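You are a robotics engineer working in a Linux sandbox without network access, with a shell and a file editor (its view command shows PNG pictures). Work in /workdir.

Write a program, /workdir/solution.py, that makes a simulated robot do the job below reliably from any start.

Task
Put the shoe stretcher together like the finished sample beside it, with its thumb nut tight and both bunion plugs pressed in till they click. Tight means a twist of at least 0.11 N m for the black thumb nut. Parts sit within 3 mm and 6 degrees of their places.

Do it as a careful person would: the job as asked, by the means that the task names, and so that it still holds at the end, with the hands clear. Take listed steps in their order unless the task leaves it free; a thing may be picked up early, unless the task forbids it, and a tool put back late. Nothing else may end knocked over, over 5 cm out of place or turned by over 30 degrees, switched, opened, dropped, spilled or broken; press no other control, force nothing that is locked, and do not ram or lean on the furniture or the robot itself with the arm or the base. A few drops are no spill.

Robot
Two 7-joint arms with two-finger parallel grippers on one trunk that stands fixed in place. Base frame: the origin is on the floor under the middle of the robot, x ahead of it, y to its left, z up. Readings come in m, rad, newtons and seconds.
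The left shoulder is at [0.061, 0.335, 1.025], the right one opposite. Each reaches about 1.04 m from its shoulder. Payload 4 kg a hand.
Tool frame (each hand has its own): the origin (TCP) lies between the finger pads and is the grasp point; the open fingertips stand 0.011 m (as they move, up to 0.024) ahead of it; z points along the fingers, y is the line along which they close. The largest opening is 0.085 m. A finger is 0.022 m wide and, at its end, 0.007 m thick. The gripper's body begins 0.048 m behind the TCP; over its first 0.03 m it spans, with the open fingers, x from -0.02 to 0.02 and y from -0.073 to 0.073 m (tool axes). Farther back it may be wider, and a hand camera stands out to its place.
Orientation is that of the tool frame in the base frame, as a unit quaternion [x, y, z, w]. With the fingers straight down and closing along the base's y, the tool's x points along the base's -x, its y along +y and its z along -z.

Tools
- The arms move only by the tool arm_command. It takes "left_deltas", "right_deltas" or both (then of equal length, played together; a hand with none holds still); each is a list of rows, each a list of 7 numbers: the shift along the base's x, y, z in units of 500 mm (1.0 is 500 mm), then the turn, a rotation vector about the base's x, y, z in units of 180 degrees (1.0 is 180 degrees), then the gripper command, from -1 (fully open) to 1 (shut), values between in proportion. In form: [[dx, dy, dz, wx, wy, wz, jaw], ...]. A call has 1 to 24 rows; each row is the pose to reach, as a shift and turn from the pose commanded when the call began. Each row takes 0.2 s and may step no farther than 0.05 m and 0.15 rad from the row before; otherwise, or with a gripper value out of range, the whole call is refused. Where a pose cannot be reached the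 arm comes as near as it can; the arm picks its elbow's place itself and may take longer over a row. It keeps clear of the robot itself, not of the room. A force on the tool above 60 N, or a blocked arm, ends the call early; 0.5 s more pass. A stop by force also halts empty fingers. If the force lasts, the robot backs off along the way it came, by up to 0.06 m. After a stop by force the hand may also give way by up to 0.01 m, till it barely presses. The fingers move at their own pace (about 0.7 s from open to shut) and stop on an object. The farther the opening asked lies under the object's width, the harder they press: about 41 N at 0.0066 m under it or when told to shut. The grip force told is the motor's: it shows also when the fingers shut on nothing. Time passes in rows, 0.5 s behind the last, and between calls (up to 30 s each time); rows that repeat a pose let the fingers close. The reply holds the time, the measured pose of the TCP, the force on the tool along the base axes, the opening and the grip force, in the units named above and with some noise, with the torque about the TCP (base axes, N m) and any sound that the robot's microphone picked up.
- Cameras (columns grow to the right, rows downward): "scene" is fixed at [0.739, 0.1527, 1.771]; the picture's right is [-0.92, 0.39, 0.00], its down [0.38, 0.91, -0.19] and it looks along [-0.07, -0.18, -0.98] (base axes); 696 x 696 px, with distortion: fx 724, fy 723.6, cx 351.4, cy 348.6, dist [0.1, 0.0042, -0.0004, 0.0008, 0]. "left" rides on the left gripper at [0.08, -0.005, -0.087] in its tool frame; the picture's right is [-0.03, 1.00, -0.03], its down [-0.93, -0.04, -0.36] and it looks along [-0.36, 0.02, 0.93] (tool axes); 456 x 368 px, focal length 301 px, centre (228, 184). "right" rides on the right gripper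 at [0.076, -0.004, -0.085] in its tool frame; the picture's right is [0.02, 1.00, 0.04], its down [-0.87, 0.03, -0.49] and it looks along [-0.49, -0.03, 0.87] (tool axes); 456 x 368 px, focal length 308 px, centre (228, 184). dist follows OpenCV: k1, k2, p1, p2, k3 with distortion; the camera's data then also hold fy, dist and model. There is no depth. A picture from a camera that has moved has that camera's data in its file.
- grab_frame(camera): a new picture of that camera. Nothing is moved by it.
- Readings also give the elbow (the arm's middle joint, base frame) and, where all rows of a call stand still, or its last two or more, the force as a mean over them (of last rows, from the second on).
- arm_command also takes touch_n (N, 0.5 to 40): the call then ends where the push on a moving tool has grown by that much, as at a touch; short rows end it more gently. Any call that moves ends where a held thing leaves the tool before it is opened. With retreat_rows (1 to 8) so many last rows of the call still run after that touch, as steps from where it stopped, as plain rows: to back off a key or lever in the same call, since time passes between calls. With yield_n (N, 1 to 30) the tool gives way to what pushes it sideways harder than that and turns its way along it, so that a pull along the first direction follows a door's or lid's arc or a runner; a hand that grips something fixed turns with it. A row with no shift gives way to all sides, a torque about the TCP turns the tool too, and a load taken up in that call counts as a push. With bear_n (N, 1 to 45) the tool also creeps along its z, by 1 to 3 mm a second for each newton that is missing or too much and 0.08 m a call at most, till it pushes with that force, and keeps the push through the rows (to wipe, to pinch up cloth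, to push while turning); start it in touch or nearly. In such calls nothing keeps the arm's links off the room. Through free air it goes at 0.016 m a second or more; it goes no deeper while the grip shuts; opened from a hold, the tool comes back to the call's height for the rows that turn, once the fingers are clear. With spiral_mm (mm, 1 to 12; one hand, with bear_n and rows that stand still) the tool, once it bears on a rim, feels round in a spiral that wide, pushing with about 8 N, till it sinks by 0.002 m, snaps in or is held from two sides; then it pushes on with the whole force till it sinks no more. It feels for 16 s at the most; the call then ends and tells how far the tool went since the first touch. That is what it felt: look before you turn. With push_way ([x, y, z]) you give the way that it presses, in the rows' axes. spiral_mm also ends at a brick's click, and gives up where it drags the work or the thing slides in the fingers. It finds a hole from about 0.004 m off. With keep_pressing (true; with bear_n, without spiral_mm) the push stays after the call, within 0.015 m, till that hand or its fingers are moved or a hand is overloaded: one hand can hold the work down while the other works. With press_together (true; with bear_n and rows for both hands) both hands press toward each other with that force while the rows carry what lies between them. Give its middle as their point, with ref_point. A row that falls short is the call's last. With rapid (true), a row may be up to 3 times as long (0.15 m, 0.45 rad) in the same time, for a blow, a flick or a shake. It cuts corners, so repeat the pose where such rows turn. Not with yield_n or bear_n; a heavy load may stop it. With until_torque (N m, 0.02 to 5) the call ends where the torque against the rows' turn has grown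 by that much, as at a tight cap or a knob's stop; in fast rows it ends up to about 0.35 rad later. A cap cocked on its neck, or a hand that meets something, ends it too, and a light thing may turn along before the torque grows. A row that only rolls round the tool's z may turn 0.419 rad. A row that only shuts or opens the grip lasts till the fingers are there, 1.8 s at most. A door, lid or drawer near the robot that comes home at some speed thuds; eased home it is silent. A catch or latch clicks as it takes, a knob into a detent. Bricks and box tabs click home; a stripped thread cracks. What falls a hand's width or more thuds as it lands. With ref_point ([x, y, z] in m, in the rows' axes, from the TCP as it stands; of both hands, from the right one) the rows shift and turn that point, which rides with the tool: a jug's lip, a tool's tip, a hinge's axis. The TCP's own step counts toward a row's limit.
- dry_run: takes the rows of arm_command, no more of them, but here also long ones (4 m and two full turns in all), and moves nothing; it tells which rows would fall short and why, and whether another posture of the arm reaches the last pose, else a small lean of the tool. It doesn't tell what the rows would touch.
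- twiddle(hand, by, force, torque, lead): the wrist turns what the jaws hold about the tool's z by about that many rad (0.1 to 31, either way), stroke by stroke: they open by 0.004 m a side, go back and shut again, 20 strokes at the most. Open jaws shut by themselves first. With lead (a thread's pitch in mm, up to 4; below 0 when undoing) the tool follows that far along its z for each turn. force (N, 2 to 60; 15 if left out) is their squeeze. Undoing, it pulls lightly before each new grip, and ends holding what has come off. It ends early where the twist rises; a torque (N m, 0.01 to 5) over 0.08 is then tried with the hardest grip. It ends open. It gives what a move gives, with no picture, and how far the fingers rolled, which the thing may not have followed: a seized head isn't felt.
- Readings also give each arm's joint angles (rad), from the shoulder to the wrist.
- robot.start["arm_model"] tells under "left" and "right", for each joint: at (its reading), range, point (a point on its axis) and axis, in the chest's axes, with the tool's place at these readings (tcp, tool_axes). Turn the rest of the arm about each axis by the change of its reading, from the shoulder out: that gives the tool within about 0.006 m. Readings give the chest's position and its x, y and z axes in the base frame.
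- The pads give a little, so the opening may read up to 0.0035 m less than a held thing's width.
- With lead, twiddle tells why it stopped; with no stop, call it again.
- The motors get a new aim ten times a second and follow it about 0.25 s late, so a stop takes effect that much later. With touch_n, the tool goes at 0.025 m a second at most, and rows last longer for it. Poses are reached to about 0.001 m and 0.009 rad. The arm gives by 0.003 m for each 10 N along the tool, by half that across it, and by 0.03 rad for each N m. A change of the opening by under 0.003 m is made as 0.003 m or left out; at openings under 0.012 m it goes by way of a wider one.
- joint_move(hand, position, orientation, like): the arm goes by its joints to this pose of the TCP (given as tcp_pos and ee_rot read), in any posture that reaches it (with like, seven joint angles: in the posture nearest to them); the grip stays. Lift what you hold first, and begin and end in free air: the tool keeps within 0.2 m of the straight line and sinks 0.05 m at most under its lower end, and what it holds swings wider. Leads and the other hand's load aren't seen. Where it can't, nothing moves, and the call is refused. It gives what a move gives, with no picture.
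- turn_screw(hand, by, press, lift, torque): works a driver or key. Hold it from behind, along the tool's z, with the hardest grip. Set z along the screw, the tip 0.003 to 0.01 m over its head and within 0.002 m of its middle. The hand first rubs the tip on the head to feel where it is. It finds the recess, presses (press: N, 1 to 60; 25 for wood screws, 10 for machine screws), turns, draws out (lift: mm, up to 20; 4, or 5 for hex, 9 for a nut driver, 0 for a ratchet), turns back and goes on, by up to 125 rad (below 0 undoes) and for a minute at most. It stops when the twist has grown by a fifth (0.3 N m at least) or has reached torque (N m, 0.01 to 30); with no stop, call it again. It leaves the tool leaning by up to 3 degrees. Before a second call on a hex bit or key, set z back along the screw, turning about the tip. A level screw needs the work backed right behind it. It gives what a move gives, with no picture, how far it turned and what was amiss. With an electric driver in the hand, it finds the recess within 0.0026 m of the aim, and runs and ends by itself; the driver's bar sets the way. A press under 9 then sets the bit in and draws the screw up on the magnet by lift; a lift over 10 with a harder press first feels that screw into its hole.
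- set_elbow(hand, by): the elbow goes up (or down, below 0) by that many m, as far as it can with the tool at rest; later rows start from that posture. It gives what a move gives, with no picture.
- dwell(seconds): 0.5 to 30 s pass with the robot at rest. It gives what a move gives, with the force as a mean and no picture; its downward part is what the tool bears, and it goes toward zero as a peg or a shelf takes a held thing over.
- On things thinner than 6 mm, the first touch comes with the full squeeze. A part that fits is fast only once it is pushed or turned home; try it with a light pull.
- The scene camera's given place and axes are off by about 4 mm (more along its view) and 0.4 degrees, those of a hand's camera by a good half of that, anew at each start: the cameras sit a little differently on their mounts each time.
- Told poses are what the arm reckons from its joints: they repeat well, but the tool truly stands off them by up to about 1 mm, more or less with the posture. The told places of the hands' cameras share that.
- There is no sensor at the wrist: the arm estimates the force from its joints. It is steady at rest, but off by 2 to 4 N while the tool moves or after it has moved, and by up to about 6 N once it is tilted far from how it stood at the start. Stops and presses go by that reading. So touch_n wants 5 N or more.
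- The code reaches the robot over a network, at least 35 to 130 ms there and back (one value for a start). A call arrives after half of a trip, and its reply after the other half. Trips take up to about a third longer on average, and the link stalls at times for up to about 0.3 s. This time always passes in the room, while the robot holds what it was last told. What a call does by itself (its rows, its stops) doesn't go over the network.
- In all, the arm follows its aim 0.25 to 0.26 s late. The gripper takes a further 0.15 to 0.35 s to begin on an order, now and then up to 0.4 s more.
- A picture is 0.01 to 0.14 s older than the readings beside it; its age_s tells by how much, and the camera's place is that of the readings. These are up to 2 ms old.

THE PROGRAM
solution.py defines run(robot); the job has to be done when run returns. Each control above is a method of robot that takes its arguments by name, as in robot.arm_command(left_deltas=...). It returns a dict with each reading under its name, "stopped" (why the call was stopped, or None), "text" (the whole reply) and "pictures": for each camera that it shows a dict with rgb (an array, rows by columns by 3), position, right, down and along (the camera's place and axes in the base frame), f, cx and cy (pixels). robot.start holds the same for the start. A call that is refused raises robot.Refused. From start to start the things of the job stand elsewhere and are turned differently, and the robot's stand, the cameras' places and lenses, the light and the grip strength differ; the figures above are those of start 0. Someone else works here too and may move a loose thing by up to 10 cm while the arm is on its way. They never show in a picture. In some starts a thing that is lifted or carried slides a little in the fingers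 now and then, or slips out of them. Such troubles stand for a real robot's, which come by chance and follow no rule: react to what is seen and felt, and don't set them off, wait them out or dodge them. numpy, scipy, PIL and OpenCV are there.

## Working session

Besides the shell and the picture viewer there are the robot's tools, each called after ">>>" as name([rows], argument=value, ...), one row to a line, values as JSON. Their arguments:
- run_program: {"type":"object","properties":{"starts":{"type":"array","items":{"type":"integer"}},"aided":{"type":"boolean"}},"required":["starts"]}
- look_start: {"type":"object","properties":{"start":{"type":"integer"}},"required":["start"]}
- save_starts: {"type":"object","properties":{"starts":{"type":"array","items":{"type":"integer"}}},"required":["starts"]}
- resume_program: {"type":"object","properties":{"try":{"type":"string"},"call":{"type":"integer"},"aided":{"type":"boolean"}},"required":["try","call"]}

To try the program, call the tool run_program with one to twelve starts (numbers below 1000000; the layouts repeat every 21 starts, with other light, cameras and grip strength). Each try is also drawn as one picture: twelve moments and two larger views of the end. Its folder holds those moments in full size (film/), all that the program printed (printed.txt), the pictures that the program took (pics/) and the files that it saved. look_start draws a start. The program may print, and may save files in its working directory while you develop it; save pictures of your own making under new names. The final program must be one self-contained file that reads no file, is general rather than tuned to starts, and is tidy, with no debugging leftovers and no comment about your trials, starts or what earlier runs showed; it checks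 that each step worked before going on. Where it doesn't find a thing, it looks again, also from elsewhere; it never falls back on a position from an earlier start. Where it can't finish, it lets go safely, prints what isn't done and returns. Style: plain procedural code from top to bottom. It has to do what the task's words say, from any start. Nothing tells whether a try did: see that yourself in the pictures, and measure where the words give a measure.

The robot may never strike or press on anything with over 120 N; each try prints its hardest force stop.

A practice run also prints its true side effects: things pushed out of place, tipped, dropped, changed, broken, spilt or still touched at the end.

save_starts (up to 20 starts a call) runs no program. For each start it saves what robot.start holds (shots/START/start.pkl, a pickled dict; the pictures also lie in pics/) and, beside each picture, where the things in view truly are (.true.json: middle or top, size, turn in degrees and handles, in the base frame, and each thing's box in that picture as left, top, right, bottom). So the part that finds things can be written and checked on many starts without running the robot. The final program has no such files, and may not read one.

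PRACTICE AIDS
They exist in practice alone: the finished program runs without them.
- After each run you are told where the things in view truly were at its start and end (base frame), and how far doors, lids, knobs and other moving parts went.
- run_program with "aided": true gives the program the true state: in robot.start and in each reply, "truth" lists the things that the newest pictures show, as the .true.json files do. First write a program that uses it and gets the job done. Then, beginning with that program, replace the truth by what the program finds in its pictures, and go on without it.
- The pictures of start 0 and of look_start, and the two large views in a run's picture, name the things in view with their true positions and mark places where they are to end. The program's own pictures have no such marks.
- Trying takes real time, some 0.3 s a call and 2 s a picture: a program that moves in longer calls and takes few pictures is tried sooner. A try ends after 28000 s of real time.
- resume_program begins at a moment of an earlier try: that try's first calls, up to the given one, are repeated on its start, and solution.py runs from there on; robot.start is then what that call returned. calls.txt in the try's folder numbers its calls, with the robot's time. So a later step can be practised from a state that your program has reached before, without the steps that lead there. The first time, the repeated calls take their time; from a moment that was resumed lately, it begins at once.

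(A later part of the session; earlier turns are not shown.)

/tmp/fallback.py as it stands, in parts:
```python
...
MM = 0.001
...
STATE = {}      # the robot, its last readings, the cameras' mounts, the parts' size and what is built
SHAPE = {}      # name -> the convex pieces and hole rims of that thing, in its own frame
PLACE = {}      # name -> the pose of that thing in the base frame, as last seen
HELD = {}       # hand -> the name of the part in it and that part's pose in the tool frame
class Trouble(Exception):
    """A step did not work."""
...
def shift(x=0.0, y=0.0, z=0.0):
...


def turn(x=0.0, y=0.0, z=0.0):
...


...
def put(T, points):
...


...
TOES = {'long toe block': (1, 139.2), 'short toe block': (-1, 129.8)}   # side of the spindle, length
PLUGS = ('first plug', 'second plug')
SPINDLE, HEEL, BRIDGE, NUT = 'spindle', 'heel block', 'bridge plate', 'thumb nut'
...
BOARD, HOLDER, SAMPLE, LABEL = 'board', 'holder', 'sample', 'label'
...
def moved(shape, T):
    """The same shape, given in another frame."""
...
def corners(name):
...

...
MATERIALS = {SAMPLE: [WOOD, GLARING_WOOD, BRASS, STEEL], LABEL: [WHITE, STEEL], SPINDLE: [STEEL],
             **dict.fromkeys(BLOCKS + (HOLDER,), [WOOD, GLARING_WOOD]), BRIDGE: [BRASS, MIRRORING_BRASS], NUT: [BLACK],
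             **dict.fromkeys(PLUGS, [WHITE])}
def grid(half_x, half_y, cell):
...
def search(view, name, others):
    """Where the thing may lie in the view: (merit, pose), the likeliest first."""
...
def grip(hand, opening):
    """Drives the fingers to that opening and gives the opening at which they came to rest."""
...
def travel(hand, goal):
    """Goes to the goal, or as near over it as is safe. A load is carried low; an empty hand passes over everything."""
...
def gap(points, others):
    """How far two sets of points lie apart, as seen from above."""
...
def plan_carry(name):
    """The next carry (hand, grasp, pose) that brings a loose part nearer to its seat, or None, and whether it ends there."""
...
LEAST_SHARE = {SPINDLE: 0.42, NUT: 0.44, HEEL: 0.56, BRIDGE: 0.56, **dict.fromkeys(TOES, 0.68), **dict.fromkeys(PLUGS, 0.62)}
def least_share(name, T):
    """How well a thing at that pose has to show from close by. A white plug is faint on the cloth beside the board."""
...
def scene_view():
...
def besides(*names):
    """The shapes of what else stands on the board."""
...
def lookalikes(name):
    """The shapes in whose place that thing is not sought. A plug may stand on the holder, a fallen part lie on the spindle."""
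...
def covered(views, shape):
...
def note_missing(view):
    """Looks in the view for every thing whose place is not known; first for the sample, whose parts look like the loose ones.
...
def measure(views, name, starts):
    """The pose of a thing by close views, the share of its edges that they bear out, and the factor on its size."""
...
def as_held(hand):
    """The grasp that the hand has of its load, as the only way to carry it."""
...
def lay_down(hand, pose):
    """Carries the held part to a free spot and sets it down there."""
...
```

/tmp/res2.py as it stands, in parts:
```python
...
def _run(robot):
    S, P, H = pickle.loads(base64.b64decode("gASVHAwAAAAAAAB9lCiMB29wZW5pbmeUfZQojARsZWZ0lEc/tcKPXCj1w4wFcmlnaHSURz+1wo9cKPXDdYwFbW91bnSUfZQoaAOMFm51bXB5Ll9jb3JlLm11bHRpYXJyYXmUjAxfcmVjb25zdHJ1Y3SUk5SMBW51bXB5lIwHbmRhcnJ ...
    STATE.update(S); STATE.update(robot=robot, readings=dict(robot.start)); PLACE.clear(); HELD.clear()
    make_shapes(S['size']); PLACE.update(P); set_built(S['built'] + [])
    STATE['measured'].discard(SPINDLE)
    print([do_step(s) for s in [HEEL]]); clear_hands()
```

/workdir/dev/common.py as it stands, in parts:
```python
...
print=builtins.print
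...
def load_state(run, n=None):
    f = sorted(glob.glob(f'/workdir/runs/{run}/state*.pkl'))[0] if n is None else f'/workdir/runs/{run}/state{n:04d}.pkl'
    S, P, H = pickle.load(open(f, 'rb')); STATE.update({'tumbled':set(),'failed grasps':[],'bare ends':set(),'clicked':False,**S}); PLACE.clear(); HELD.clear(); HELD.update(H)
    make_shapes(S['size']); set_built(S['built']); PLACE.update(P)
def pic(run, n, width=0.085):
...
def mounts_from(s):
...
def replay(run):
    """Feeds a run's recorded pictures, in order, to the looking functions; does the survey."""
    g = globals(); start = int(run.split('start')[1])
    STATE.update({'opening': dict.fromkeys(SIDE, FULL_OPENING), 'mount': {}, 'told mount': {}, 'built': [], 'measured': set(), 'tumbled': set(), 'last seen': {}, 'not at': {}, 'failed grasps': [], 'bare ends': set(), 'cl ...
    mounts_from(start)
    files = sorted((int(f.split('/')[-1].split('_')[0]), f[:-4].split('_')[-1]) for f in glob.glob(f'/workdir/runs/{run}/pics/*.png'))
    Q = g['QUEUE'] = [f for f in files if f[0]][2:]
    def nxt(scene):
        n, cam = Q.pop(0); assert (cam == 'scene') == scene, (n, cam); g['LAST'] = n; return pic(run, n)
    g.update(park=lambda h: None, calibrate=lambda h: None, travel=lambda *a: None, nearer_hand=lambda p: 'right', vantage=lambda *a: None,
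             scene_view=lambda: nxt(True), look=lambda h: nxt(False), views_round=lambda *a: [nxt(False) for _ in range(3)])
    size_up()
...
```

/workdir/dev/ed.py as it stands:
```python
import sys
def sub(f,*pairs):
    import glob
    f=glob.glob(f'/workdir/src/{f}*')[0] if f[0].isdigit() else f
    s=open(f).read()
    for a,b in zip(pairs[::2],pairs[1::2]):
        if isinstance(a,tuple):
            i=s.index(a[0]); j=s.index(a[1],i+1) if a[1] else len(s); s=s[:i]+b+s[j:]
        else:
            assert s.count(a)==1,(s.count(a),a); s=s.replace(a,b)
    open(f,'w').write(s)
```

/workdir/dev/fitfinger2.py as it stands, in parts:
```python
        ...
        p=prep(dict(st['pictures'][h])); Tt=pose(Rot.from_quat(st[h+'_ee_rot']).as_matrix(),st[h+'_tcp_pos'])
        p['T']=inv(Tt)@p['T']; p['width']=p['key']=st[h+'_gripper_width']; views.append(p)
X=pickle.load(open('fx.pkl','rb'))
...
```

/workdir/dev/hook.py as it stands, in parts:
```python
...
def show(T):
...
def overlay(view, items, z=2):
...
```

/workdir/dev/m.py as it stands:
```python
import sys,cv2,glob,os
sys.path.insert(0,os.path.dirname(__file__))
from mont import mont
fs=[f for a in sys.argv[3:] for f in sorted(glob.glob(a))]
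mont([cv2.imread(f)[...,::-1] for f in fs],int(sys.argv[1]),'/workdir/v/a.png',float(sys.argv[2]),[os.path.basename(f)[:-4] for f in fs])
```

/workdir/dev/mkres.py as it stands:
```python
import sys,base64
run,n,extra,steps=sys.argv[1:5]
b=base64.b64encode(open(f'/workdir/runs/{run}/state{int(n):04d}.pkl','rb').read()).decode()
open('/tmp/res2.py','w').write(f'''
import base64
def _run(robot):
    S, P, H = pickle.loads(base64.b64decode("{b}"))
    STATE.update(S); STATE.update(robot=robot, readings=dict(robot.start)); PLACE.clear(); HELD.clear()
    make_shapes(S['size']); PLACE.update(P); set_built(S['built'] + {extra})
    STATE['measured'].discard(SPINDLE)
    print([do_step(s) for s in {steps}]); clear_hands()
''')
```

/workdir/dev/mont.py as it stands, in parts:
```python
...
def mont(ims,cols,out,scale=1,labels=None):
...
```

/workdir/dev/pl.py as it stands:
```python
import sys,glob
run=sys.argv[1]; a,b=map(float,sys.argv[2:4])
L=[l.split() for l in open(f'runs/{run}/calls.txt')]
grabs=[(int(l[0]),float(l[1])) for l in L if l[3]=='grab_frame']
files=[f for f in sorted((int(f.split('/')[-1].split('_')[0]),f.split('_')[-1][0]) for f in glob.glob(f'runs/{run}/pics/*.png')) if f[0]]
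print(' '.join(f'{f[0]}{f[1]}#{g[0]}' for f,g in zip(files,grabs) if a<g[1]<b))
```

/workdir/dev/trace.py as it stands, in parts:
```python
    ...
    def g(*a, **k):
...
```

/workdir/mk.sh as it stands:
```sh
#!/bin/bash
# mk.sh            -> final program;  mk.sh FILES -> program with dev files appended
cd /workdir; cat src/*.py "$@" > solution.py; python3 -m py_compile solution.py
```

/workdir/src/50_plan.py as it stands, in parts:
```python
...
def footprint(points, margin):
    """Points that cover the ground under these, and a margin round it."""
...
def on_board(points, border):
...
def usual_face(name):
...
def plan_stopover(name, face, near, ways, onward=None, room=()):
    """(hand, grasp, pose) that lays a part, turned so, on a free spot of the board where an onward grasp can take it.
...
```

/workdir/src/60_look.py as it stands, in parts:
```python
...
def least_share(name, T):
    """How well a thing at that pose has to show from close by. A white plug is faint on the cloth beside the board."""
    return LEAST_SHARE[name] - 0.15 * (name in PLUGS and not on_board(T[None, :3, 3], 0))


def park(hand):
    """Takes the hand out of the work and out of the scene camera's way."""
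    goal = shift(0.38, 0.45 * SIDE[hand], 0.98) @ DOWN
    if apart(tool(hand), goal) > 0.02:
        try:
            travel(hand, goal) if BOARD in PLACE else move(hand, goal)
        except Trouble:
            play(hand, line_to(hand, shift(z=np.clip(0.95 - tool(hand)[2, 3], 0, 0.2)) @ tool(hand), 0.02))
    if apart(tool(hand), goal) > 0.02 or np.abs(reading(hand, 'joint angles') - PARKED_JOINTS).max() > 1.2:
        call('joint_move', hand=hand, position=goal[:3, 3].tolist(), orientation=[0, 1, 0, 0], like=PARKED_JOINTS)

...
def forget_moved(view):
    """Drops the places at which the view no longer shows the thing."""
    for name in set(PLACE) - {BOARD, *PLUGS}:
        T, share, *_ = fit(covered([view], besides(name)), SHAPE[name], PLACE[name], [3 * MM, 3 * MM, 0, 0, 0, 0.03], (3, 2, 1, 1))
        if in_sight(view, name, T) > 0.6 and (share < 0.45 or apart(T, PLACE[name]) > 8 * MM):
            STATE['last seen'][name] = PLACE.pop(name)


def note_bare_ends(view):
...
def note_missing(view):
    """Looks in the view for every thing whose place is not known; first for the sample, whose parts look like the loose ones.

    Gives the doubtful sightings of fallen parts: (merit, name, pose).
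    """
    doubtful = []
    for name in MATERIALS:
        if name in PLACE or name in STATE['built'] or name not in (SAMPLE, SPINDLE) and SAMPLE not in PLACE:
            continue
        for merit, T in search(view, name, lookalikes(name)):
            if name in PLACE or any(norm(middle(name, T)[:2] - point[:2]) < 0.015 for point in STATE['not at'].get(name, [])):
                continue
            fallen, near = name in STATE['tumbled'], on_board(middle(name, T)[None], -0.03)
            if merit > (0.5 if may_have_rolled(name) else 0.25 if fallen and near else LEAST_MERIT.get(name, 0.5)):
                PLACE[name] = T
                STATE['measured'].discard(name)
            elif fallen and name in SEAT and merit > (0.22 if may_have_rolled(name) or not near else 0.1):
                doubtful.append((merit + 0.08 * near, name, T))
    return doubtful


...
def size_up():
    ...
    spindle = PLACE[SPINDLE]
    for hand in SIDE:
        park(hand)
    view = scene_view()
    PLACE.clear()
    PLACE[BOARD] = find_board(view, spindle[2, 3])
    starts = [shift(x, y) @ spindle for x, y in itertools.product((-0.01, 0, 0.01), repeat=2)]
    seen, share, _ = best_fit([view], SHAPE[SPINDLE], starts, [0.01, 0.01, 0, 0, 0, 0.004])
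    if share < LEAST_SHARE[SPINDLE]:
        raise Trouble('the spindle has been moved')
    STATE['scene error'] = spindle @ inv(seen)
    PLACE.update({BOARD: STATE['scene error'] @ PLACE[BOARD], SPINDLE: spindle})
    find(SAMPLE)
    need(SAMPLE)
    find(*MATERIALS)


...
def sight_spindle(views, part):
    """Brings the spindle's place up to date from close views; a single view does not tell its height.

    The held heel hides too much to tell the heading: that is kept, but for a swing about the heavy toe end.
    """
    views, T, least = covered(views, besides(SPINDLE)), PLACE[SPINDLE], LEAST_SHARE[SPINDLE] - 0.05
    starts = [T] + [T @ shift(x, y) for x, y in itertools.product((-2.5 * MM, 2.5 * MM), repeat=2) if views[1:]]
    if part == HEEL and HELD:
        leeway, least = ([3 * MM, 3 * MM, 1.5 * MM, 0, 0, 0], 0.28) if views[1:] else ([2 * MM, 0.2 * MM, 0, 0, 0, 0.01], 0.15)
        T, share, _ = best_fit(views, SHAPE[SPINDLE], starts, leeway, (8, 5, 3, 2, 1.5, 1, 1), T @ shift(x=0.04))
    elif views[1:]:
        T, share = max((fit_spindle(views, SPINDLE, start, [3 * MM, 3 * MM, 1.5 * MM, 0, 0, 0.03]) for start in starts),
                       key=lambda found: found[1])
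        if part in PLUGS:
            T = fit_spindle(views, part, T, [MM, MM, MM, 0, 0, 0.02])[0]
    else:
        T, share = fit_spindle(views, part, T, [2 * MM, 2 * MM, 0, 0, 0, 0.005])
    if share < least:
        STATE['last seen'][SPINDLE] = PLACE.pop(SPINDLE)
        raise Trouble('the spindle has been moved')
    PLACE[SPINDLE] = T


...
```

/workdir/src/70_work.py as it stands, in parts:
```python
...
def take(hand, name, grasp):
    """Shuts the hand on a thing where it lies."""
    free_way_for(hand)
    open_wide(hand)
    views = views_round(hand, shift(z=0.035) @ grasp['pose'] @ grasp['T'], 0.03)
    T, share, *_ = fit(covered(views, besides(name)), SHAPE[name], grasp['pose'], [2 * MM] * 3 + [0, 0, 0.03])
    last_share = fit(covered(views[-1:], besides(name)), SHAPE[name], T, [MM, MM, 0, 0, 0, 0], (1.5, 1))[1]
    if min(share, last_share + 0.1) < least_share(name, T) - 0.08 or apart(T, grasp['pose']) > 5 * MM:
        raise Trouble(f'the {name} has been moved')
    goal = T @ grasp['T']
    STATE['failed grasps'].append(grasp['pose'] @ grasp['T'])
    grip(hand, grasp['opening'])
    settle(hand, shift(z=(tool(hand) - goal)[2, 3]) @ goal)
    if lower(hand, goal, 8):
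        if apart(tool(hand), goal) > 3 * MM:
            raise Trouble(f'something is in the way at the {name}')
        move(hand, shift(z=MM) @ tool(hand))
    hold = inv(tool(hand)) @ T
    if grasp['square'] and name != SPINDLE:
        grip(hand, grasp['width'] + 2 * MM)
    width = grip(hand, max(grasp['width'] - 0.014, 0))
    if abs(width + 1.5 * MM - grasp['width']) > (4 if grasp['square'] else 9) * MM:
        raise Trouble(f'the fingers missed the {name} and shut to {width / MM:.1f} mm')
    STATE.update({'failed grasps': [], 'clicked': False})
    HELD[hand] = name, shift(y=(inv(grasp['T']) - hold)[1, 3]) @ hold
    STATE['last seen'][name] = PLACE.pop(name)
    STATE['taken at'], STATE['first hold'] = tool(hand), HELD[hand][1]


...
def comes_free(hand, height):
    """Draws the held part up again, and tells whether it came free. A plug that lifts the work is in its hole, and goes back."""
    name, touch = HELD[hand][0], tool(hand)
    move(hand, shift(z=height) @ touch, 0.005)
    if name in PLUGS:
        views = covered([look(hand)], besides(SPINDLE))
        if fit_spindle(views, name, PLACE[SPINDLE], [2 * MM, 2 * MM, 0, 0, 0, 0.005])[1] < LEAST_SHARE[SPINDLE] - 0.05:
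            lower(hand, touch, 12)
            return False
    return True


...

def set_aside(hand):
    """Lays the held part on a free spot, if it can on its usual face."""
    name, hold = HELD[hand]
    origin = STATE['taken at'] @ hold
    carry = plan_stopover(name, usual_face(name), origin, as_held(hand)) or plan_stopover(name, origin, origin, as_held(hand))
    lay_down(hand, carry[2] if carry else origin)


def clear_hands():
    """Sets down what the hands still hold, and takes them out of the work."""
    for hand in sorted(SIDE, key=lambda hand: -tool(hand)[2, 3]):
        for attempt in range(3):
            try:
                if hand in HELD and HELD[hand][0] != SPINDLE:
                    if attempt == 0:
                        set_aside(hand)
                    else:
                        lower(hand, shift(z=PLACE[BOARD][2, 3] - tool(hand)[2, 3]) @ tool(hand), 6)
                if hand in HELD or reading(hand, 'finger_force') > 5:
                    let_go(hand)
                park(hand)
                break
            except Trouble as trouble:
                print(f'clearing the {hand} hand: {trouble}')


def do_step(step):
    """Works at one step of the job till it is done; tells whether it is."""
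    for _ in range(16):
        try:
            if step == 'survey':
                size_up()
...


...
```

```bash
cd /workdir && cat > /tmp/t5.py <<'E'
exec(open('dev/common.py').read())
run='064_start800014'; N='long toe block'
load_state(run,145); print({k:show(v) for k,v in PLACE.items()}, STATE['tumbled'])
S0=PLACE[SPINDLE].copy()
for ns in ((175,178,181),(218,221,224),(273,276,279)):
    vs=[pic(run,n) for n in ns]
    T,share,_=measure(vs,SPINDLE,[S0]); print(ns,show(T),share)
v=pic(run,214)
print([(round(m,2),show(T)) for m,T in search(v,SPINDLE,lookalikes(SPINDLE))])
STATE['tumbled'].add(N); PLACE.pop(N,None)
r=search(v,N,lookalikes(N)); print([(round(m,2),show(T)) for m,T in r])
PLACE[N]=r[0][1]
vs=[pic(run,n) for n in (218,221,224)]
T,share,_=measure(vs,SPINDLE,[S0]); print(show(T),share)
mont([overlay(x,[(SHAPE[SPINDLE],T),(SHAPE[N],PLACE[N])]) for x in vs[1:]],2,'/workdir/v/a.png',0.8)
E
python3 /tmp/t5.py
```

```text
{'board': '[662.  -93.1 737.9] r[  0.    0.  -95.9]', 'spindle': '[ 668.5 -163.9  737.9] r[ -0.   -0.  -88.7]', 'sample': '[793.9  35.3 737.9] r[ -0.   -0.  -95.6]', 'label': '[739.1 102.5 737.9] r[ -0.    0.  -95.8]', 'heel block': '[606.6 155.9 737.9] r[   0.    -0.  -176.8]', 'short toe block': '[ 540.6 -359.6  737.9] r[  0.    0.  101.5]', 'holder': '[ 541.6 -161.7  737.9] r[  0.   -0.  -95.9]', 'bridge plate': '[558.3  39.2 737.9] r[0. 0. 6.]', 'thumb nut': '[526.4 -75.8 737.9] r[  0.   -0.  -96.9]', 'first plug': '[ 466.9 -113.2  734.2] r[-31.6  85.9  31.6]', 'second plug': '[ 455.8 -210.5  734.2] r[ 12.5  89.4 -12.5]'} {'long toe block'}
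(175, 178, 181) [ 668.3 -162.7  737.8] r[ -0.   -0.  -88.6] 0.46391201286950684
(218, 221, 224) [ 669.2 -163.7  737.7] r[ -0.   -0.  -88.6] 0.3490321865021546
(273, 276, 279) [ 668.8 -164.   737.6] r[ -0.   -0.  -88.4] 0.34874513675483226
[(np.float64(0.46), '[ 668.6 -163.9  737.9] r[  0.    0.  -88.6]'), (np.float64(0.12), '[440.7 -14.3 726.5] r[  -0.     0.  -118.1]'), (np.float64(0.12), '[433.  -41.2 726.5] r[ 0.   0.  99.2]'), (np.float64(0.08), '[455.9 -11.7 737.9] r[ -0.   -0.  140.7]'), (np.float64(0.08), '[465.3  14.1 737.9] r[  -0.     0.  -173.6]'), (np.float64(0.07), '[423.5  29.9 726.5] r[   0.    0. -105.]')]
[(np.float64(0.33), '[ 644.1 -209.9  737.9] r[  0.    0.  129.6]'), (np.float64(0.32), '[ 606.2 -200.7  737.9] r[  0.    0.  -44.8]'), (np.float64(0.2), '[ 675.6 -254.1  737.9] r[  0.   -0.  -39.1]'), (np.float64(0.16), '[ 858.9 -417.6  726.5] r[  -0.    -0.  -105.5]'), (np.float64(0.15), '[ 889.8 -369.1  726.5] r[ 0.  -0.  82.6]'), (np.float64(0.07), '[ 871.6 -324.5  726.5] r[  0.   -0.  -93.1]')]
[ 669.1 -163.7  737.8] r[ -0.   -0.  -88.6] 0.3952586071713725
```

View /workdir/v/a.png

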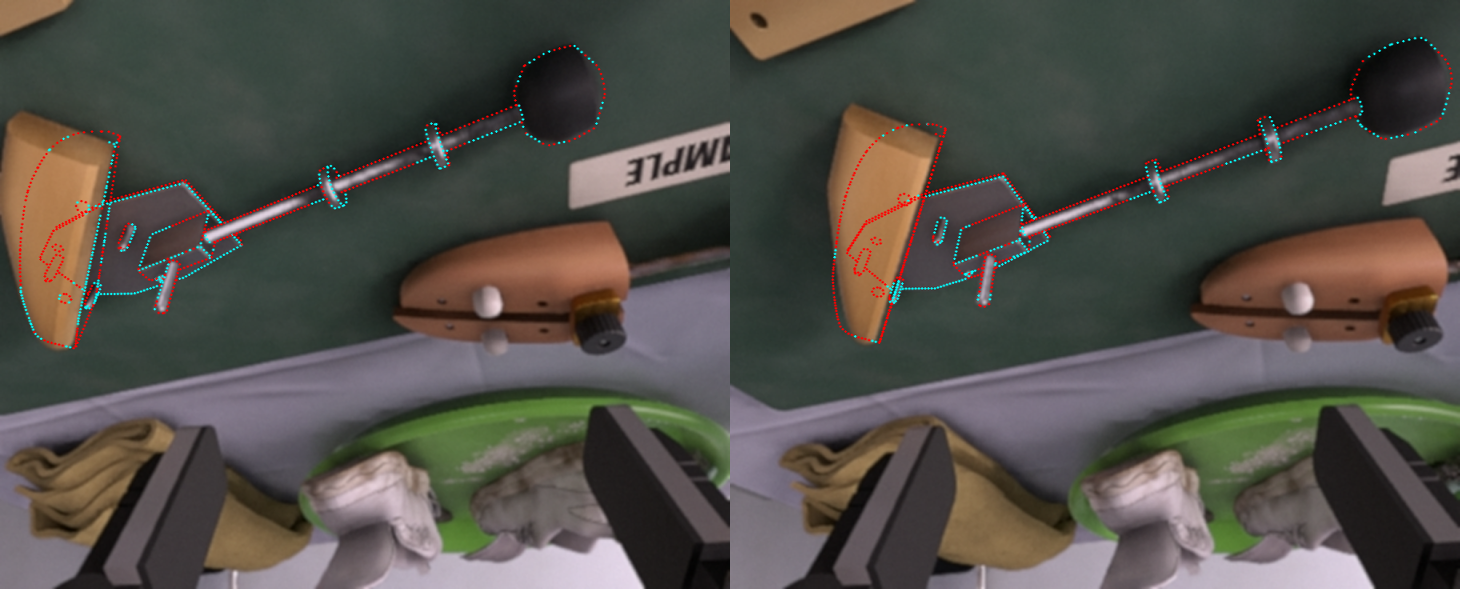

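```bash
cd /workdir && cp -r src /tmp/src_fallback && cat > /tmp/e2.py <<'E'
exec(open('dev/ed.py').read())
sub('60',
'''    """How well a thing at that pose has to show from close by. A white plug is faint on the cloth beside the board."""
    return LEAST_SHARE[name] - 0.15 * (name in PLUGS and not on_board(T[None, :3, 3], 0))
''',
'''    """How well a thing at that pose has to show from close by.

    A white plug is faint on the cloth beside the board, and a spindle that is lost time and again is taken to be faint, too.
    """
    if name == SPINDLE:
        return LEAST_SHARE[name] - 0.05 * np.clip(STATE['lost'].count(name) - 1, 0, 2)
    return LEAST_SHARE[name] - 0.15 * (name in PLUGS and not on_board(T[None, :3, 3], 0))


def lose(name):
    """Notes that close views do not show a thing where it was thought to be."""
    STATE['last seen'][name] = PLACE.pop(name)
    STATE['lost'].append(name)
''',
'''        STATE['last seen'][name] = PLACE.pop(name)
        STATE['not at']''','''        lose(name)
        STATE['not at']''',
'''    if share < LEAST_SHARE[SPINDLE]:
        raise Trouble('the spindle has been moved')
    STATE['scene error']''','''    if share < least_share(SPINDLE, seen):
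        STATE['lost'].append(SPINDLE)
        raise Trouble('the spindle has been moved')
    STATE['scene error']''',
'''    views, T, least = covered(views, besides(SPINDLE)), PLACE[SPINDLE], LEAST_SHARE[SPINDLE] - 0.05
''','''    views, T = covered(views, besides(SPINDLE)), PLACE[SPINDLE]
    least = least_share(SPINDLE, T) - 0.05
''',
'''        STATE['last seen'][SPINDLE] = PLACE.pop(SPINDLE)
        raise''','''        lose(SPINDLE)
        raise''',
'''        STATE['last seen'][name] = PLACE.pop(name)
        STATE['tumbled'].add(name)
        raise Trouble(f'the {name} is not on''','''        lose(name)
        STATE['tumbled'].add(name)
        raise Trouble(f'the {name} is not on''')
sub('70',
'''    width = grip(hand, max(grasp['width'] - 0.014, 0))
    if abs(width + 1.5 * MM - grasp['width']) > (4 if grasp['square'] else 9) * MM:
''','''    # Taken just as it lies, a tapering block may be much thinner between the pads than it is over all.
    wider = (4 if grasp['square'] else 9) * MM
    thinner = grasp['width'] / 2 if name in TOES and not grasp['square'] else wider
    width = grip(hand, max(grasp['width'] - max(thinner + 5 * MM, 0.014), 0))
    if not -thinner < width + 1.5 * MM - grasp['width'] < wider:
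''',
'''[2 * MM, 2 * MM, 0, 0, 0, 0.005])[1] < LEAST_SHARE[SPINDLE] - 0.05:''','''[2 * MM, 2 * MM, 0, 0, 0, 0.005])[1] < LEAST_SHARE[SPINDLE] - 0.05:''',
('def set_aside(hand):','def clear_hands'),
'''def set_aside(hand):
    """Lays the held part on a free spot, if it can on its usual face and far from a spindle that has been moved."""
    name, hold = HELD[hand]
    origin, carry, rooms = STATE['taken at'] @ hold, None, [()]
    if SPINDLE not in PLACE:
        rooms[:0] = [put(STATE['last seen'][SPINDLE], footprint(corners(SPINDLE), margin)) for margin in (0.06, 0.01)]
    for room, face in itertools.product(rooms, (usual_face(name), origin)):
        carry = carry or plan_stopover(name, face, origin, as_held(hand), room=room)
    lay_down(hand, carry[2] if carry else origin)


''',
"""                  'failed grasps': [], 'bare ends'""","""                  'lost': [], 'failed grasps': [], 'bare ends'""",
'for _ in range(16):','for _ in range(20):')
sub('dev/common.py',"{'tumbled':set(),","{'lost':[],'tumbled':set(),","'not at': {}, 'failed","'not at': {}, 'lost': [], 'failed")
sub('dev/mkres.py',"STATE.update(S);","STATE.update(S); STATE.setdefault('lost', []);")
E
python3 /tmp/e2.py; grep -n "def grid" -A6 src/*.py; sed -n 140,175p src/50_plan.py; cat dev/hook.py | head -60
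```

```text
src/35_find.py:16:def grid(half_x, half_y, cell):
src/35_find.py-17-    x, y = np.meshgrid(np.arange(-half_x, half_x, cell), np.arange(-half_y, half_y, cell))
src/35_find.py-18-    return np.dstack([x, y, 0 * x])
src/35_find.py-19-
src/35_find.py-20-
src/35_find.py-21-def on_level(eye, points, z):
src/35_find.py-22-    """Where the lines of sight through the points meet that height."""
    holds = [(0, 0), (6, 0), (-6, 0), (0, 0.6), (0, -0.6), (0, -1)]
    for yaw, (offset, pitch) in itertools.product(heading(T) + np.arange(24) * PI / 12, holds):
        frame = inv(T) @ shift(*middle(name, T)) @ turn(z=yaw) @ DOWN @ turn(y=pitch)
        across = put(inv(frame), corners(name))[:, 1]
        width = np.ptp(across)
        if width < (0.05 if name in TOES else 0.066):
            grasps.append(dict(T=frame @ shift(offset * MM, across.min() + width / 2, (6 - 3 * abs(pitch)) * MM - tip_lead(width)),
                               width=width, cost=abs(offset) / 6 + 3 * abs(pitch) + 100 * width, square=False))
    return grasps


def grasps_of(name):
    """Ways to take a thing: the tool's pose in its frame, its width there, a cost, and whether the hold is square."""
    halves, pitches, each = (0, PI), (0, 0.3, -0.3, 0.55, -0.55), itertools.product
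    if name in TOES:
        return [pinch((x, 10 * TOES[name][0], z), yaw, pitch, 37, abs(x + 8) / 25 + z / 40, roll)
                for (x, z), yaw, pitch, roll in each(((-8, 6), (-8, 15), (-28, 8), (10, 5), (6, 11)), halves, pitches,
                                                     (0, 0.25, -0.25, 0.45, -0.45)) if z + 37 * abs(roll) < toe_top(x) - 7
                ] + turning_grasps((-46, 6 * TOES[name][0], 18), (34.5, 40), (0,))
    if name == HEEL:
        return [pinch(point, yaw + across, pitch, width, cost + 4 * pitch ** 2) for (point, across, width, cost), yaw, pitch in
                each((((8, 0, 25), 0, 51.5, 0), ((0, 0, 33), PI / 2, 47.6, 0.6)), halves, pitches)
                ] + turning_grasps((4, 0, 28), (51.5, 49.6), halves)
    if name == BRIDGE:
        return [pinch((0, 0, 1.5), yaw + across, pitch, width, cost) for (across, width, cost), yaw, pitch in
                each(((PI / 2, 24.4, 0), (0, 44, 0.3)), halves, pitches + (0.8, -0.8))] + edge_grasps(44)
    if name == NUT:
        return [pinch((0, 0, z), 0, pitch, 24.7, z / 5) for z, pitch in each((2, 5), pitches + (0.8, -0.8))] + edge_grasps(24.7)
    return rod_grasps() if name == SPINDLE else plug_grasps()


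def grasp_costs(hand, poses, grasps, relief=None, spare=4 * MM):
    """What each grasp (columns) costs with the thing at each pose (rows); endless where the hand cannot go.

    With a relief, the hand must be clear of it with that much opening to spare.
    """

# ================= dev hooks
import pickle, time, os
np.set_printoptions(precision=4, suppress=True, linewidth=220)
DEV = dict(n=0, truth={}, log=[], calls=0)
import builtins
def print(*a, **k):
    with open('dev.txt', 'a') as f: builtins.print(*a, file=f)
TRUTH_OFF = {'long toe block': ('long toe block', shift(5.0e-3, -9.95e-3)), 'short toe block': ('short toe block', shift(9.27e-3, 9.97e-3)),
             'spindle': ('stretcher spindle', shift(61.7e-3)), 'heel block': ('heel block', shift()), 'bridge plate': ('brass bridge plate', shift()),
             'thumb nut': ('black thumb nut', shift())}
def truth_pose(name, truth, k=0):
    if 'plug' in name:
        t = [t for t in truth if 'plug' in t['name']][k]
        return shift(*t['centre']) @ turn(z=np.radians(t['yaw'])) @ turn(x=np.radians(t['tilt'])) @ shift(z=-3.1e-3)
    n, off = TRUTH_OFF[name]
    t = [t for t in truth if t['name'] == n][0]
    return shift(*t['centre'][:2], t['foot_top_z'][0]) @ turn(z=np.radians(t['yaw'])) @ off
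def show(T):
    return f'{np.round(T[:3, 3] * 1000, 1)} r{np.round(np.degrees(rotvec(T)), 1)}'
def overlay(view, items, z=2):
    im = cv2.resize(view['rgb'], None, fx=z, fy=z, interpolation=cv2.INTER_CUBIC)
    for shape, T in items:
        m = match_edges(view, shape, T, 1)
        if m:
            for u, off, w in zip(project(view, m[0]), m[2], m[3]):
                cv2.circle(im, tuple(int(v) for v in np.round(((u + .5) * z - .5) * 8)), 7, (0, 255, 255) if abs(off) < 1 and w > 0.3 else (255, 0, 0), -1, cv2.LINE_AA, 3)
    return im
def dump(view, items, tag):
    DEV['n'] += 1
    cv2.imwrite(f'o{DEV["n"]:03d}_{tag.replace(" ", "_")}.jpg', overlay(view, items)[..., ::-1])
_call = call
def call(control, **a):
    r = _call(control, **a)
    DEV['calls'] += 1
    if r.get('truth'): DEV['truth'] = r['truth']
    opts = {k: v for k, v in a.items() if 'deltas' not in k}
    if control != 'grab_frame' and (opts or r['stopped'] or 'sound' in r['text'] or 'heard' in r['text']):
        h = a.get('hand') or [k for k in a if 'deltas' in k][0][:-7] if control != 'dwell' else 'right'
        extra = [l for l in r['text'].split('\n') if not l.startswith(('left', 'right', 'chest', 'clock'))]
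        print(f'   #{DEV["calls"]} t={r.get("clock")} {control} {opts} {h} {show(tool(h))} F{reading(h, "ft_force")} M{reading(h, "ft_torque")} w{reading(h, "gripper_width")}', [e[:260] for e in extra])
    return r
```

```bash
cd /workdir && cat > /tmp/t6.py <<'E'
exec(open('dev/common.py').read())
run='064_start800017'; N='long toe block'
mounts_from(800017); load_state(run,22)
(hand,g,pose),direct=plan_carry(N)
STATE['taken at']=g['pose']@g['T']; HELD[hand]=N,inv(g['T']); STATE['last seen'][N]=PLACE.pop(N)
STATE['readings'][hand+'_gripper_width']=g['width']
S=STATE['last seen'][SPINDLE]=PLACE.pop(SPINDLE); print('spindle',show(S),'origin',show(g['pose']))
def lay_down(h,p): print('lay',show(p), gap(put(p,corners(N)),put(S,footprint(corners(SPINDLE),0.003))))
t=time.time(); set_aside(hand); print(time.time()-t)
print(plan_stopover(N,turn(),g['pose'],as_held(hand),room=put(PLACE[BOARD],grid(.4,.3,.02).reshape(-1,3))))
E
python3 /tmp/t6.py; python3 dev/mkres.py 064_start800017 110 "[]" "['long toe block']" && ./mk.sh dev/hook.py dev/trace.py /tmp/res2.py
```

```text
Traceback (most recent call last):
  File "/tmp/t6.py", line 3, in <module>
    mounts_from(800017); load_state(run,22)
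    ~~~~~~~~~~~^^^^^^^^
  File "<string>", line 32, in mounts_from
  File "<string>", line 785, in calibrate
KeyError: 'mount'
```

```bash
cd /workdir && sed -i 's/^mounts_from(800017); load_state(run,22)/load_state(run,22); mounts_from(800017)/' /tmp/t6.py; python3 /tmp/t6.py; python3 dev/mkres.py 064_start800017 110 "[]" "['long toe block']" && ./mk.sh dev/hook.py dev/trace.py /tmp/res2.py
```

```text
spindle [ 728.7 -141.1  726.6] r[  -0.    -0.  -105.6] origin [ 773.5 -329.6  726.6] r[-0.  -0.  61.9]
lay [ 766.5 -350.5  726.6] r[ -0.   -0.  147.1] 0.07014520401871517
0.2616589069366455
None
```

```bash
cd /workdir && cat > /tmp/e3.py <<'E'
exec(open('dev/ed.py').read())
sub('70',('def set_aside(hand):','def clear_hands'),
'''def set_aside(hand):
    """Lays the held part on a free spot, if it can on its usual face.

    A spindle that has been moved is looked for first; if it does not show, the spot is far from where it was.
    """
    name, hold = HELD[hand]
    origin, carry, rooms = STATE['taken at'] @ hold, None, [()]
    if SPINDLE not in PLACE:
        travel(hand, shift(z=0.07) @ STATE['taken at'])
        note_missing(scene_view())
    if SPINDLE not in PLACE:
        rooms.insert(0, put(STATE['last seen'][SPINDLE], footprint(corners(SPINDLE), 0.02)))
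    for room, face in itertools.product(rooms, (usual_face(name), origin)):
        carry = carry or plan_stopover(name, face, origin, as_held(hand), room=room)
    lay_down(hand, carry[2] if carry else origin)


''')
sub('60','''    doubtful = []
    for name in MATERIALS:
        if name in PLACE or name in STATE['built'] or name not in (SAMPLE, SPINDLE) and SAMPLE not in PLACE:
''','''    doubtful, known = [], [*PLACE, *STATE['built'], *(name for name, _ in HELD.values())]
    for name in MATERIALS:
        if name in known or name not in (SAMPLE, SPINDLE) and SAMPLE not in PLACE:
''')
E
python3 /tmp/e3.py; ./mk.sh dev/hook.py dev/trace.py /tmp/res2.py
```

```text
(no output)
```

>>> resume_program(try="064_start800017", call=110)

```text
start 800017: the program ran to its end; ended at 510 s after 197 calls; force stops 0; side effects: none; picture: runs/066_start800017/film.png
truly, at the start (base frame, m): stretcher spindle middle [0.746, -0.082, 0.758], turned -105.0 degrees; long toe block middle [0.762, -0.333, 0.746], turned 61.0 degrees; short toe block middle [0.663, -0.312, 0.746], turned -82.0 degrees; brass bridge plate middle [0.643, 0.095, 0.731], turned 176.0 degrees; heel block middle [0.695, 0.202, 0.751], turned 44.0 degrees; black thumb nut middle [0.709, 0.054, 0.733], turned -84.0 degrees; white bunion plug middle [0.652, -0.069, 0.734], turned 151.0 degrees; white bunion plug middle [0.657, -0.189, 0.734], turned -132.0 degrees
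truly, at the end (base frame, m): stretcher spindle middle [0.768, -0.142, 0.758], turned -106.0 degrees; long toe block middle [0.761, -0.256, 0.75], turned -106.0 degrees; short toe block middle [0.662, -0.312, 0.746], turned -82.0 degrees; brass bridge plate middle [0.643, 0.095, 0.731], turned 176.0 degrees; heel block middle [0.695, 0.202, 0.751], turned 44.0 degrees; black thumb nut middle [0.709, 0.054, 0.733], turned -84.0 degrees; white bunion plug middle [0.646, -0.071, 0.734], turned -167.0 degrees; white bunion plug middle [0.656, -0.196, 0.734], turned -95.0 degrees
truly, parts that move: white left trainer tongue turns from 0 (shut) to 150 (open) degrees: 132 at the start, 132 to 132 on the way, 132 at the end
END calls 197 clock 510.1 real 424
```

```bash
cd /workdir && cut -c1-220 runs/066_start800017/dev.txt | grep -v "^   #" | head -70; python3 dev/mkres.py 064_start800014 145 "[]" "['long toe block','short toe block','heel block','bridge plate','thumb nut','tightening','first plug','second plug','check of the heel']" && ./mk.sh dev/hook.py dev/trace.py /tmp/res2.py
```

```text
fit_part(long toe block) #0 t=180.9 real=135
 note_missing() -> .
 inspect(spindle) #1 t=180.9 real=136
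  measure(spindle) -> ([ 751.8 -202.2  726.7] r[  -0.    -0.  -105.7], 0.5111, 1) share 0.51 moved [-0.1  0.1  0.1] r[-0. -0. -0.] o001
  measure(spindle) -> ([ 751.9 -202.2  726.7] r[  -0.    -0.  -105.7], 0.5104, 1) share 0.51 moved [-0.  0. -0.] r[-0. -0.  0.] o002
  measure(spindle) -> ([ 751.9 -202.2  726.7] r[  -0.    -0.  -105.7], 0.513, 1) share 0.51 moved [-0.  1.  0.] r[-0.  -0.   0.9] o003
 inspect -> .
 inspect(long toe block) #10 t=191.8 real=146
  measure(long toe block) -> ([ 758.3 -286.8  759. ] r[-92.3  13.8 -17.9], 0.9211, 1) share 0.92 moved [ 0.2 -0.2 -0.3] r[ 0.2  0.2 -0. ] o004
  measure(long toe block) -> ([ 758.3 -286.8  759. ] r[-92.3  13.8 -17.9], 0.924, 1) share 0.92 moved [0.7 0.  0.2] r[ 0.1 -2.1 -0.1] o005
 inspect -> .
 plan_stopover(long toe block, [ 758.3 -286.8  759. ] r[-92.3  13.8 -17.9], [ 758.3 -286.8  759. ] r[-92.3  13.8 -17.9]) -> (right, G<[ 2.1 -6.3 19.1] r[-87.2  -2.5   2.3] c7.0 o59>, [ 613.1 -305.6  755.9] r[-66.5 -76.3 
 take(right, long toe block, G<[ 2.1 -6.3 19.1] r[-87.2  -2.5   2.3] c7.0 o59>) #19 t=203.3 real=157
  lower 8N -> False left [-0.4 -0.3 -0.2] dF [ 0.3  0.9 -0.4] #32
 take -> None share 0.74 moved [ 1.3 -0.8  0.6] r[ 0.  -0.1 -0. ] o006
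 lay_down(right, [ 613.1 -305.6  755.9] r[-66.5 -76.3  69.2]) #35 t=232.1 real=177
  lower 6N -> True left [-0.   0.3  3. ] dF [0.  1.7 1.1] #39
fit_part -> False
fit_part(long toe block) #42 t=246.3 real=196
 note_missing() -> .
 inspect(long toe block) #45 t=251.1 real=200
  measure(long toe block) -> ([ 613.9 -307.7  751.1] r[-72.8 -70.6  67.7], 0.2442, 1) share 0.24 moved [-2.6  5.2 -0.1] r[-0.4  5.6  4.2] o007
  measure(long toe block) -> ([ 604.9 -306.3  754.7] r[-65.  -78.3  72.1], 0.8661, 1) share 0.87 moved [ 1.2 -4.1  8.8] r[ 0.9 -9.  -3.8] o008
  measure(long toe block) -> ([ 604.3 -306.8  755.2] r[-64.2 -79.4  72. ], 0.897, 1) share 0.90 moved [-0.3 -0.7  0.5] r[14.1 -0.7 -0.8] o009
  measure(long toe block) -> ([ 604.3 -306.8  755.2] r[-64.2 -79.3  72. ], 0.8954, 1) share 0.90 moved [ 0.  0. -0.] r[-14.3   0.    0. ] o010
 inspect -> .
 plan_stopover(long toe block, [0. 0. 0.] r[ -0. -90.  -0.], [ 604.3 -306.8  755.2] r[-64.2 -79.3  72. ]) -> (left, G<[-36.8  -8.8  17.8] r[  42.4 -100.3 -100.3] c2.8 o58>, [ 593.7 -261.7  800. ] r[-72.9 -66.9 -72.9])
 take(left, long toe block, G<[-36.8  -8.8  17.8] r[  42.4 -100.3 -100.3] c2.8 o58>) #55 t=263.2 real=211
  lower 8N -> False left [ 0.1 -0.3  0.4] dF [1.  0.2 0.7] #73
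 take -> None share 0.91 moved [ 0.5 -0.5 -0.9] r[-0.   0.1  0. ] o011
 lay_down(left, [ 593.7 -261.7  800. ] r[-72.9 -66.9 -72.9]) #77 t=301.9 real=238
  lower 6N -> True left [-0.4 -0.6  4.6] dF [-0.1  1.7  2.4] #80
fit_part -> False
fit_part(long toe block) #83 t=315.6 real=254
 note_missing() -> .
 inspect(long toe block) #86 t=323.2 real=259
  measure(long toe block) -> ([ 593.9 -264.   800.3] r[-73.1 -67.  -72.7], 0.9064, 1) share 0.91 moved [-1.3  0.7 -1.7] r[-0.  -0.2  0.1] o012
  measure(long toe block) -> ([ 593.9 -264.   800.2] r[-73.1 -67.  -72.8], 0.9151, 1) share 0.92 moved [-0.1 -2.5 -0.2] r[-0.  -0.1 -0. ] o013
 inspect -> .
 plan_stopover(long toe block, [0. 0. 0.] r[0. 0. 0.], [ 593.9 -264.   800.2] r[-73.1 -67.  -72.8]) -> (left, G<[-3.5  9.9 29.5] r[  -0.  -148.5   -0. ] c0.9 o55>, [670.5 -13.4 726.6] r[  0.   -0.  175.1])
 take(left, long toe block, G<[-3.5  9.9 29.5] r[  -0.  -148.5   -0. ] c0.9 o55>) #95 t=332.7 real=267
  lower 8N -> False left [-0.3  0.1 -0.9] dF [0.  0.2 1.1] #114
 take -> None share 0.88 moved [ 0.4 -0.   0.3] r[-0.2  0.   0. ] o014
 lay_down(left, [670.5 -13.4 726.6] r[  0.   -0.  175.1]) #118 t=375.0 real=297
  lower 6N -> False left [ 1.1 -0.   3.1] dF [-0.9  1.2  2.5] #121
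fit_part -> False
fit_part(long toe block) #123 t=387.4 real=312
 note_missing() -> .
 inspect(long toe block) #127 t=396.6 real=318
  measure(long toe block) -> ([671.8 -13.9 726.3] r[  0.   -0.  174.6], 0.898, 1) share 0.91 moved [-0.2  0.4 -0.1] r[-0.1 -0.3 -0.3] o015
  measure(long toe block) -> ([671.8 -13.9 726.3] r[  0.   -0.  174.6], 0.8973, 1) share 0.91 moved [ 0.  -0.1  2.7] r[-0.1 -0.5 -0.1] o016
 inspect -> .
 take(right, long toe block, G<[-8.3  9.9 30. ] r[  -0.  -162.8   -0. ] c0.5 o55>) #136 t=407.6 real=327
  lower 8N -> False left [-0.2 -0.4 -0.8] dF [-0.6  0.7  1.5] #152
 take -> None share 0.97 moved [-0.4 -0.8  0. ] r[-0.  -0.  -0.1] o017
 put_on(right, G<[-8.3  9.9 30. ] r[  -0.  -162.8   -0. ] c0.5 o55>, [54.9 14.2  2.8] r[ 0. -0. -0.]) #156 t=439.3 real=352
  check_hold(right) -> None share 0.97 moved [0.1 0.2 0.2] r[-0.   0.   0.1] o018
  check_hold(right) -> None share 0.97 moved [ 0.  -0.   0.1] r[-0.1 -0.1  0. ] o019
  sight_spindle(long toe block) -> None share 0.73 moved [-3.5 -4.3 -0.7] r[ 0.   0.  -0.1] o020
   miss [ 0.7  1.3 52.5]
  lower 10N -> False left [-0.1 -0.5 -0.6] dF [ 0.2 -0.8 -0.3] #172
  check_hold(right) -> None share 0.97 moved [-0. -0.  0.] r[-0.1  0.   0. ] o021
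  sight_spindle(long toe block) -> None share 0.81 moved [0.1 0.3 0. ] r[-0.   0.  -0.1] o022
   miss [ 0.2  2.4 22.8]
  lower 7N -> False left [ 0.5 -0.   4.6] dF [-2.9 -0.2  3.9] #179
  check_hold(right) -> None share 0.97 moved [ 0. -0.  0.] r[-0.  -0.3 -0. ] o023
  sight_spindle(long toe block) -> None share 0.85 moved [-0.2  0.4  0. ] r[-0.   0.  -0.2] o024
   miss [0.  0.3 1.7]
 off_seat(long toe block) #183 t=474.5 real=401
  sight_spindle(long toe block) -> None share 0.67 moved [-2.   2.7  1.8] r[-0.  -0.   0.1] o025
```

>>> resume_program(try="064_start800014", call=213)

```text
start 800014: the program ran to its end; ended at 1902 s after 837 calls; force stops 0; side effects: none; picture: runs/067_start800014/film.png
truly, at the start (base frame, m): stretcher spindle middle [0.666, -0.103, 0.769], turned -89.0 degrees; long toe block middle [0.674, -0.363, 0.757], turned 160.0 degrees; short toe block middle [0.551, -0.366, 0.757], turned 101.0 degrees; brass bridge plate middle [0.558, 0.038, 0.742], turned -174.0 degrees; heel block middle [0.607, 0.156, 0.762], turned -177.0 degrees; black thumb nut middle [0.526, -0.076, 0.744], turned 1.0 degrees; white bunion plug middle [0.468, -0.111, 0.734], turned 122.0 degrees; white bunion plug middle [0.458, -0.211, 0.734], turned 71.0 degrees; stretcher work board middle [0.661, -0.092, 0.737], turned -96.0 degrees; finished sample stretcher middle [0.798, 0.084, 0.77], turned -96.0 degrees
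truly, at the end (base frame, m): stretcher spindle middle [0.663, -0.104, 0.769], turned -91.0 degrees; long toe block middle [0.684, -0.215, 0.761], turned -91.0 degrees; short toe block middle [0.637, -0.209, 0.761], turned -91.0 degrees; brass bridge plate middle [0.662, -0.165, 0.785], turned 88.0 degrees; heel block middle [0.664, -0.044, 0.762], turned -91.0 degrees; black thumb nut middle [0.662, -0.165, 0.796], turned -59.0 degrees; white bunion plug middle [0.682, -0.222, 0.772], turned -162.0 degrees; white bunion plug middle [0.639, -0.22, 0.772], turned -116.0 degrees
truly, parts that move: white left trainer tongue turns from 0 (shut) to 150 (open) degrees: 114.5 at the start, 114.5 to 114.5 on the way, 114.5 at the end
first plug: the right arm fell short
END calls 837 clock 1901.8 real 1638
```

```bash
cd /workdir && cut -c1-240 runs/067_start800014/dev.txt | grep -n -B12 -A12 "fell short" | head -60; grep -n "RAISED\|: the " runs/067_start800014/dev.txt | cut -c1-200; python3 dev/pl.py 064_start800017 0 4000 | tr ' ' '\n' | grep s | tr '\n' ' '
```

```text
240-  lower 10N -> False left [ 0.1 -0.8 -0.4] dF [1.3 2.3 0.4] #637
241-  check_hold(right) -> None share 0.76 moved [-0.2 -0.   0.3] r[-0.   0.1  0. ] o100
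242-  sight_spindle(first plug) -> None share 0.85 moved [ 0.4  0.1 -0. ] r[ 0. -0.  0.] o101
243-   miss [ 0.5 -0.1 11.9]
244-  lower 12N -> True left [-0.4 -0.2 18.3] dF [-0.2 -1.5  4. ] #644
245-  check_hold(right) -> None share 0.75 moved [-0.2 -0.   0.3] r[-0.   0.1  0. ] o102
246-  sight_spindle(first plug) -> None share 0.76 moved [0.6 0.1 0. ] r[-0.  0. -0.] o103
247-   miss [-0.3 -0.5  6.3]
248- off_seat(first plug) #648 t=1554.1 real=1351
249-  FOLLOW right at [ 682.2 -215.9  848.2] r[-162.5   43.5   -5.9] [ 0.6   0.99 -0.99] goal [ 677.  -210.4  848.2] r[-102.   121.5   23.3] [ 0.6   0.95 -1.91] [ 0.661  1.323  1.611  1.271  1.58  -1.684 -3.063]
250- off_seat -> RAISED
251-fit_part -> RAISED
252:first plug: the right arm fell short
253-clear_hands() #658 t=1574.0 real=1362
254-   #661 joint_move right [ 380.3 -449.9  980.2] r[  0.2 179.7   0. ] F[ 0.1 -1.4  0.6] M[ 0.06 -0.17 -0.14] q[-1.33   0.813 -1.73   1.89   0.81   1.461  2.559] []
255-fit_part(first plug) #661 t=1594.8 real=1372
256- off_seat(first plug) #661 t=1594.8 real=1372
257-  sight_spindle(first plug) -> None share 0.56 moved [2.2 1.8 1.5] r[ 0.  -0.   0.1] o104
258- off_seat -> [-0.1  0.1  5. ] r[-1.5 -0.1 -0. ] share 0.85 moved [-0.1  0.1 -0.3] r[-1.5 -0.1 -0. ] o105
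259- press_home(first plug, [-0.1  0.1  5. ] r[-1.5 -0.1 -0. ]) #671 t=1615.7 real=1386
260-  sight_spindle(first plug) -> None share 0.77 moved [ 3.3  2.1 -2.1] r[-0. -0.  0.] o106
261-   #693 arm_command right [ 679.1 -222.9  805.8] r[174.7  43.4  -0.5] F[-1.7 -0.3 10.8] M[-0.11 -0.39 -0.03] q[-0.148  1.133 -0.834  1.037  0.778  1.264 -0.099] ['heard: snap']
262- off_seat(first plug) #695 t=1648.2 real=1419
263-  sight_spindle(first plug) -> None share 0.55 moved [-0.3 -0.2  0.9] r[ 0.  -0.   0.6] o107
264- off_seat -> [-0.4 -0.  -0.1] r[-0.4  0.3  0.1] share 0.92 moved [-0.4 -0.  -0.1] r[-0.4  0.3  0.1] o108
201:   #519 twiddle right [ 661.3 -165.2  817.3] r[-178.1   25.     0.5] F[ 0.1  0.  -0.4] M[ 0.09 -0.16 -0.11] q[ 0.283  0.955  0.047  1.079 -0.049  1.114 -0.513] ['fingers rolled: 6.51', 'strokes: 5
250: off_seat -> RAISED
251:fit_part -> RAISED
252:first plug: the right arm fell short
8s#7 9s#8 23s#19 24s#20 25s#21 26s#22 80s#67 131s#111 175s#150 217s#189 262s#231 309s#275 353s#317 395s#357 436s#397 456s#417 497s#457 538s#497 579s#537 620s#577 661s#617 
```

```bash
cd /workdir && cat dev/pm.sh; python3 - <<'E'
import sys; sys.path[:0]=['/workdir/dev']
from mont import mont
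from PIL import Image; import numpy as np,glob
ims=[np.array(Image.open(f'/workdir/runs/064_start800017/pics/{n:03d}_scene.png').convert('RGB'))[20:300,170:480] for n in (80,131,175,217,262,309,353,395,436,456,497,661)]
mont(ims,4,'/workdir/v/a.png',1.25)
E
```

```text
#!/bin/bash
# pm.sh RUN cols scale n...
P=runs/$1/pics; c=$2; s=$3; shift 3; F=""
for n in "$@"; do F="$F $P/$(printf %03d $n)_*.png"; done
python3 dev/m.py $c $s $F
```

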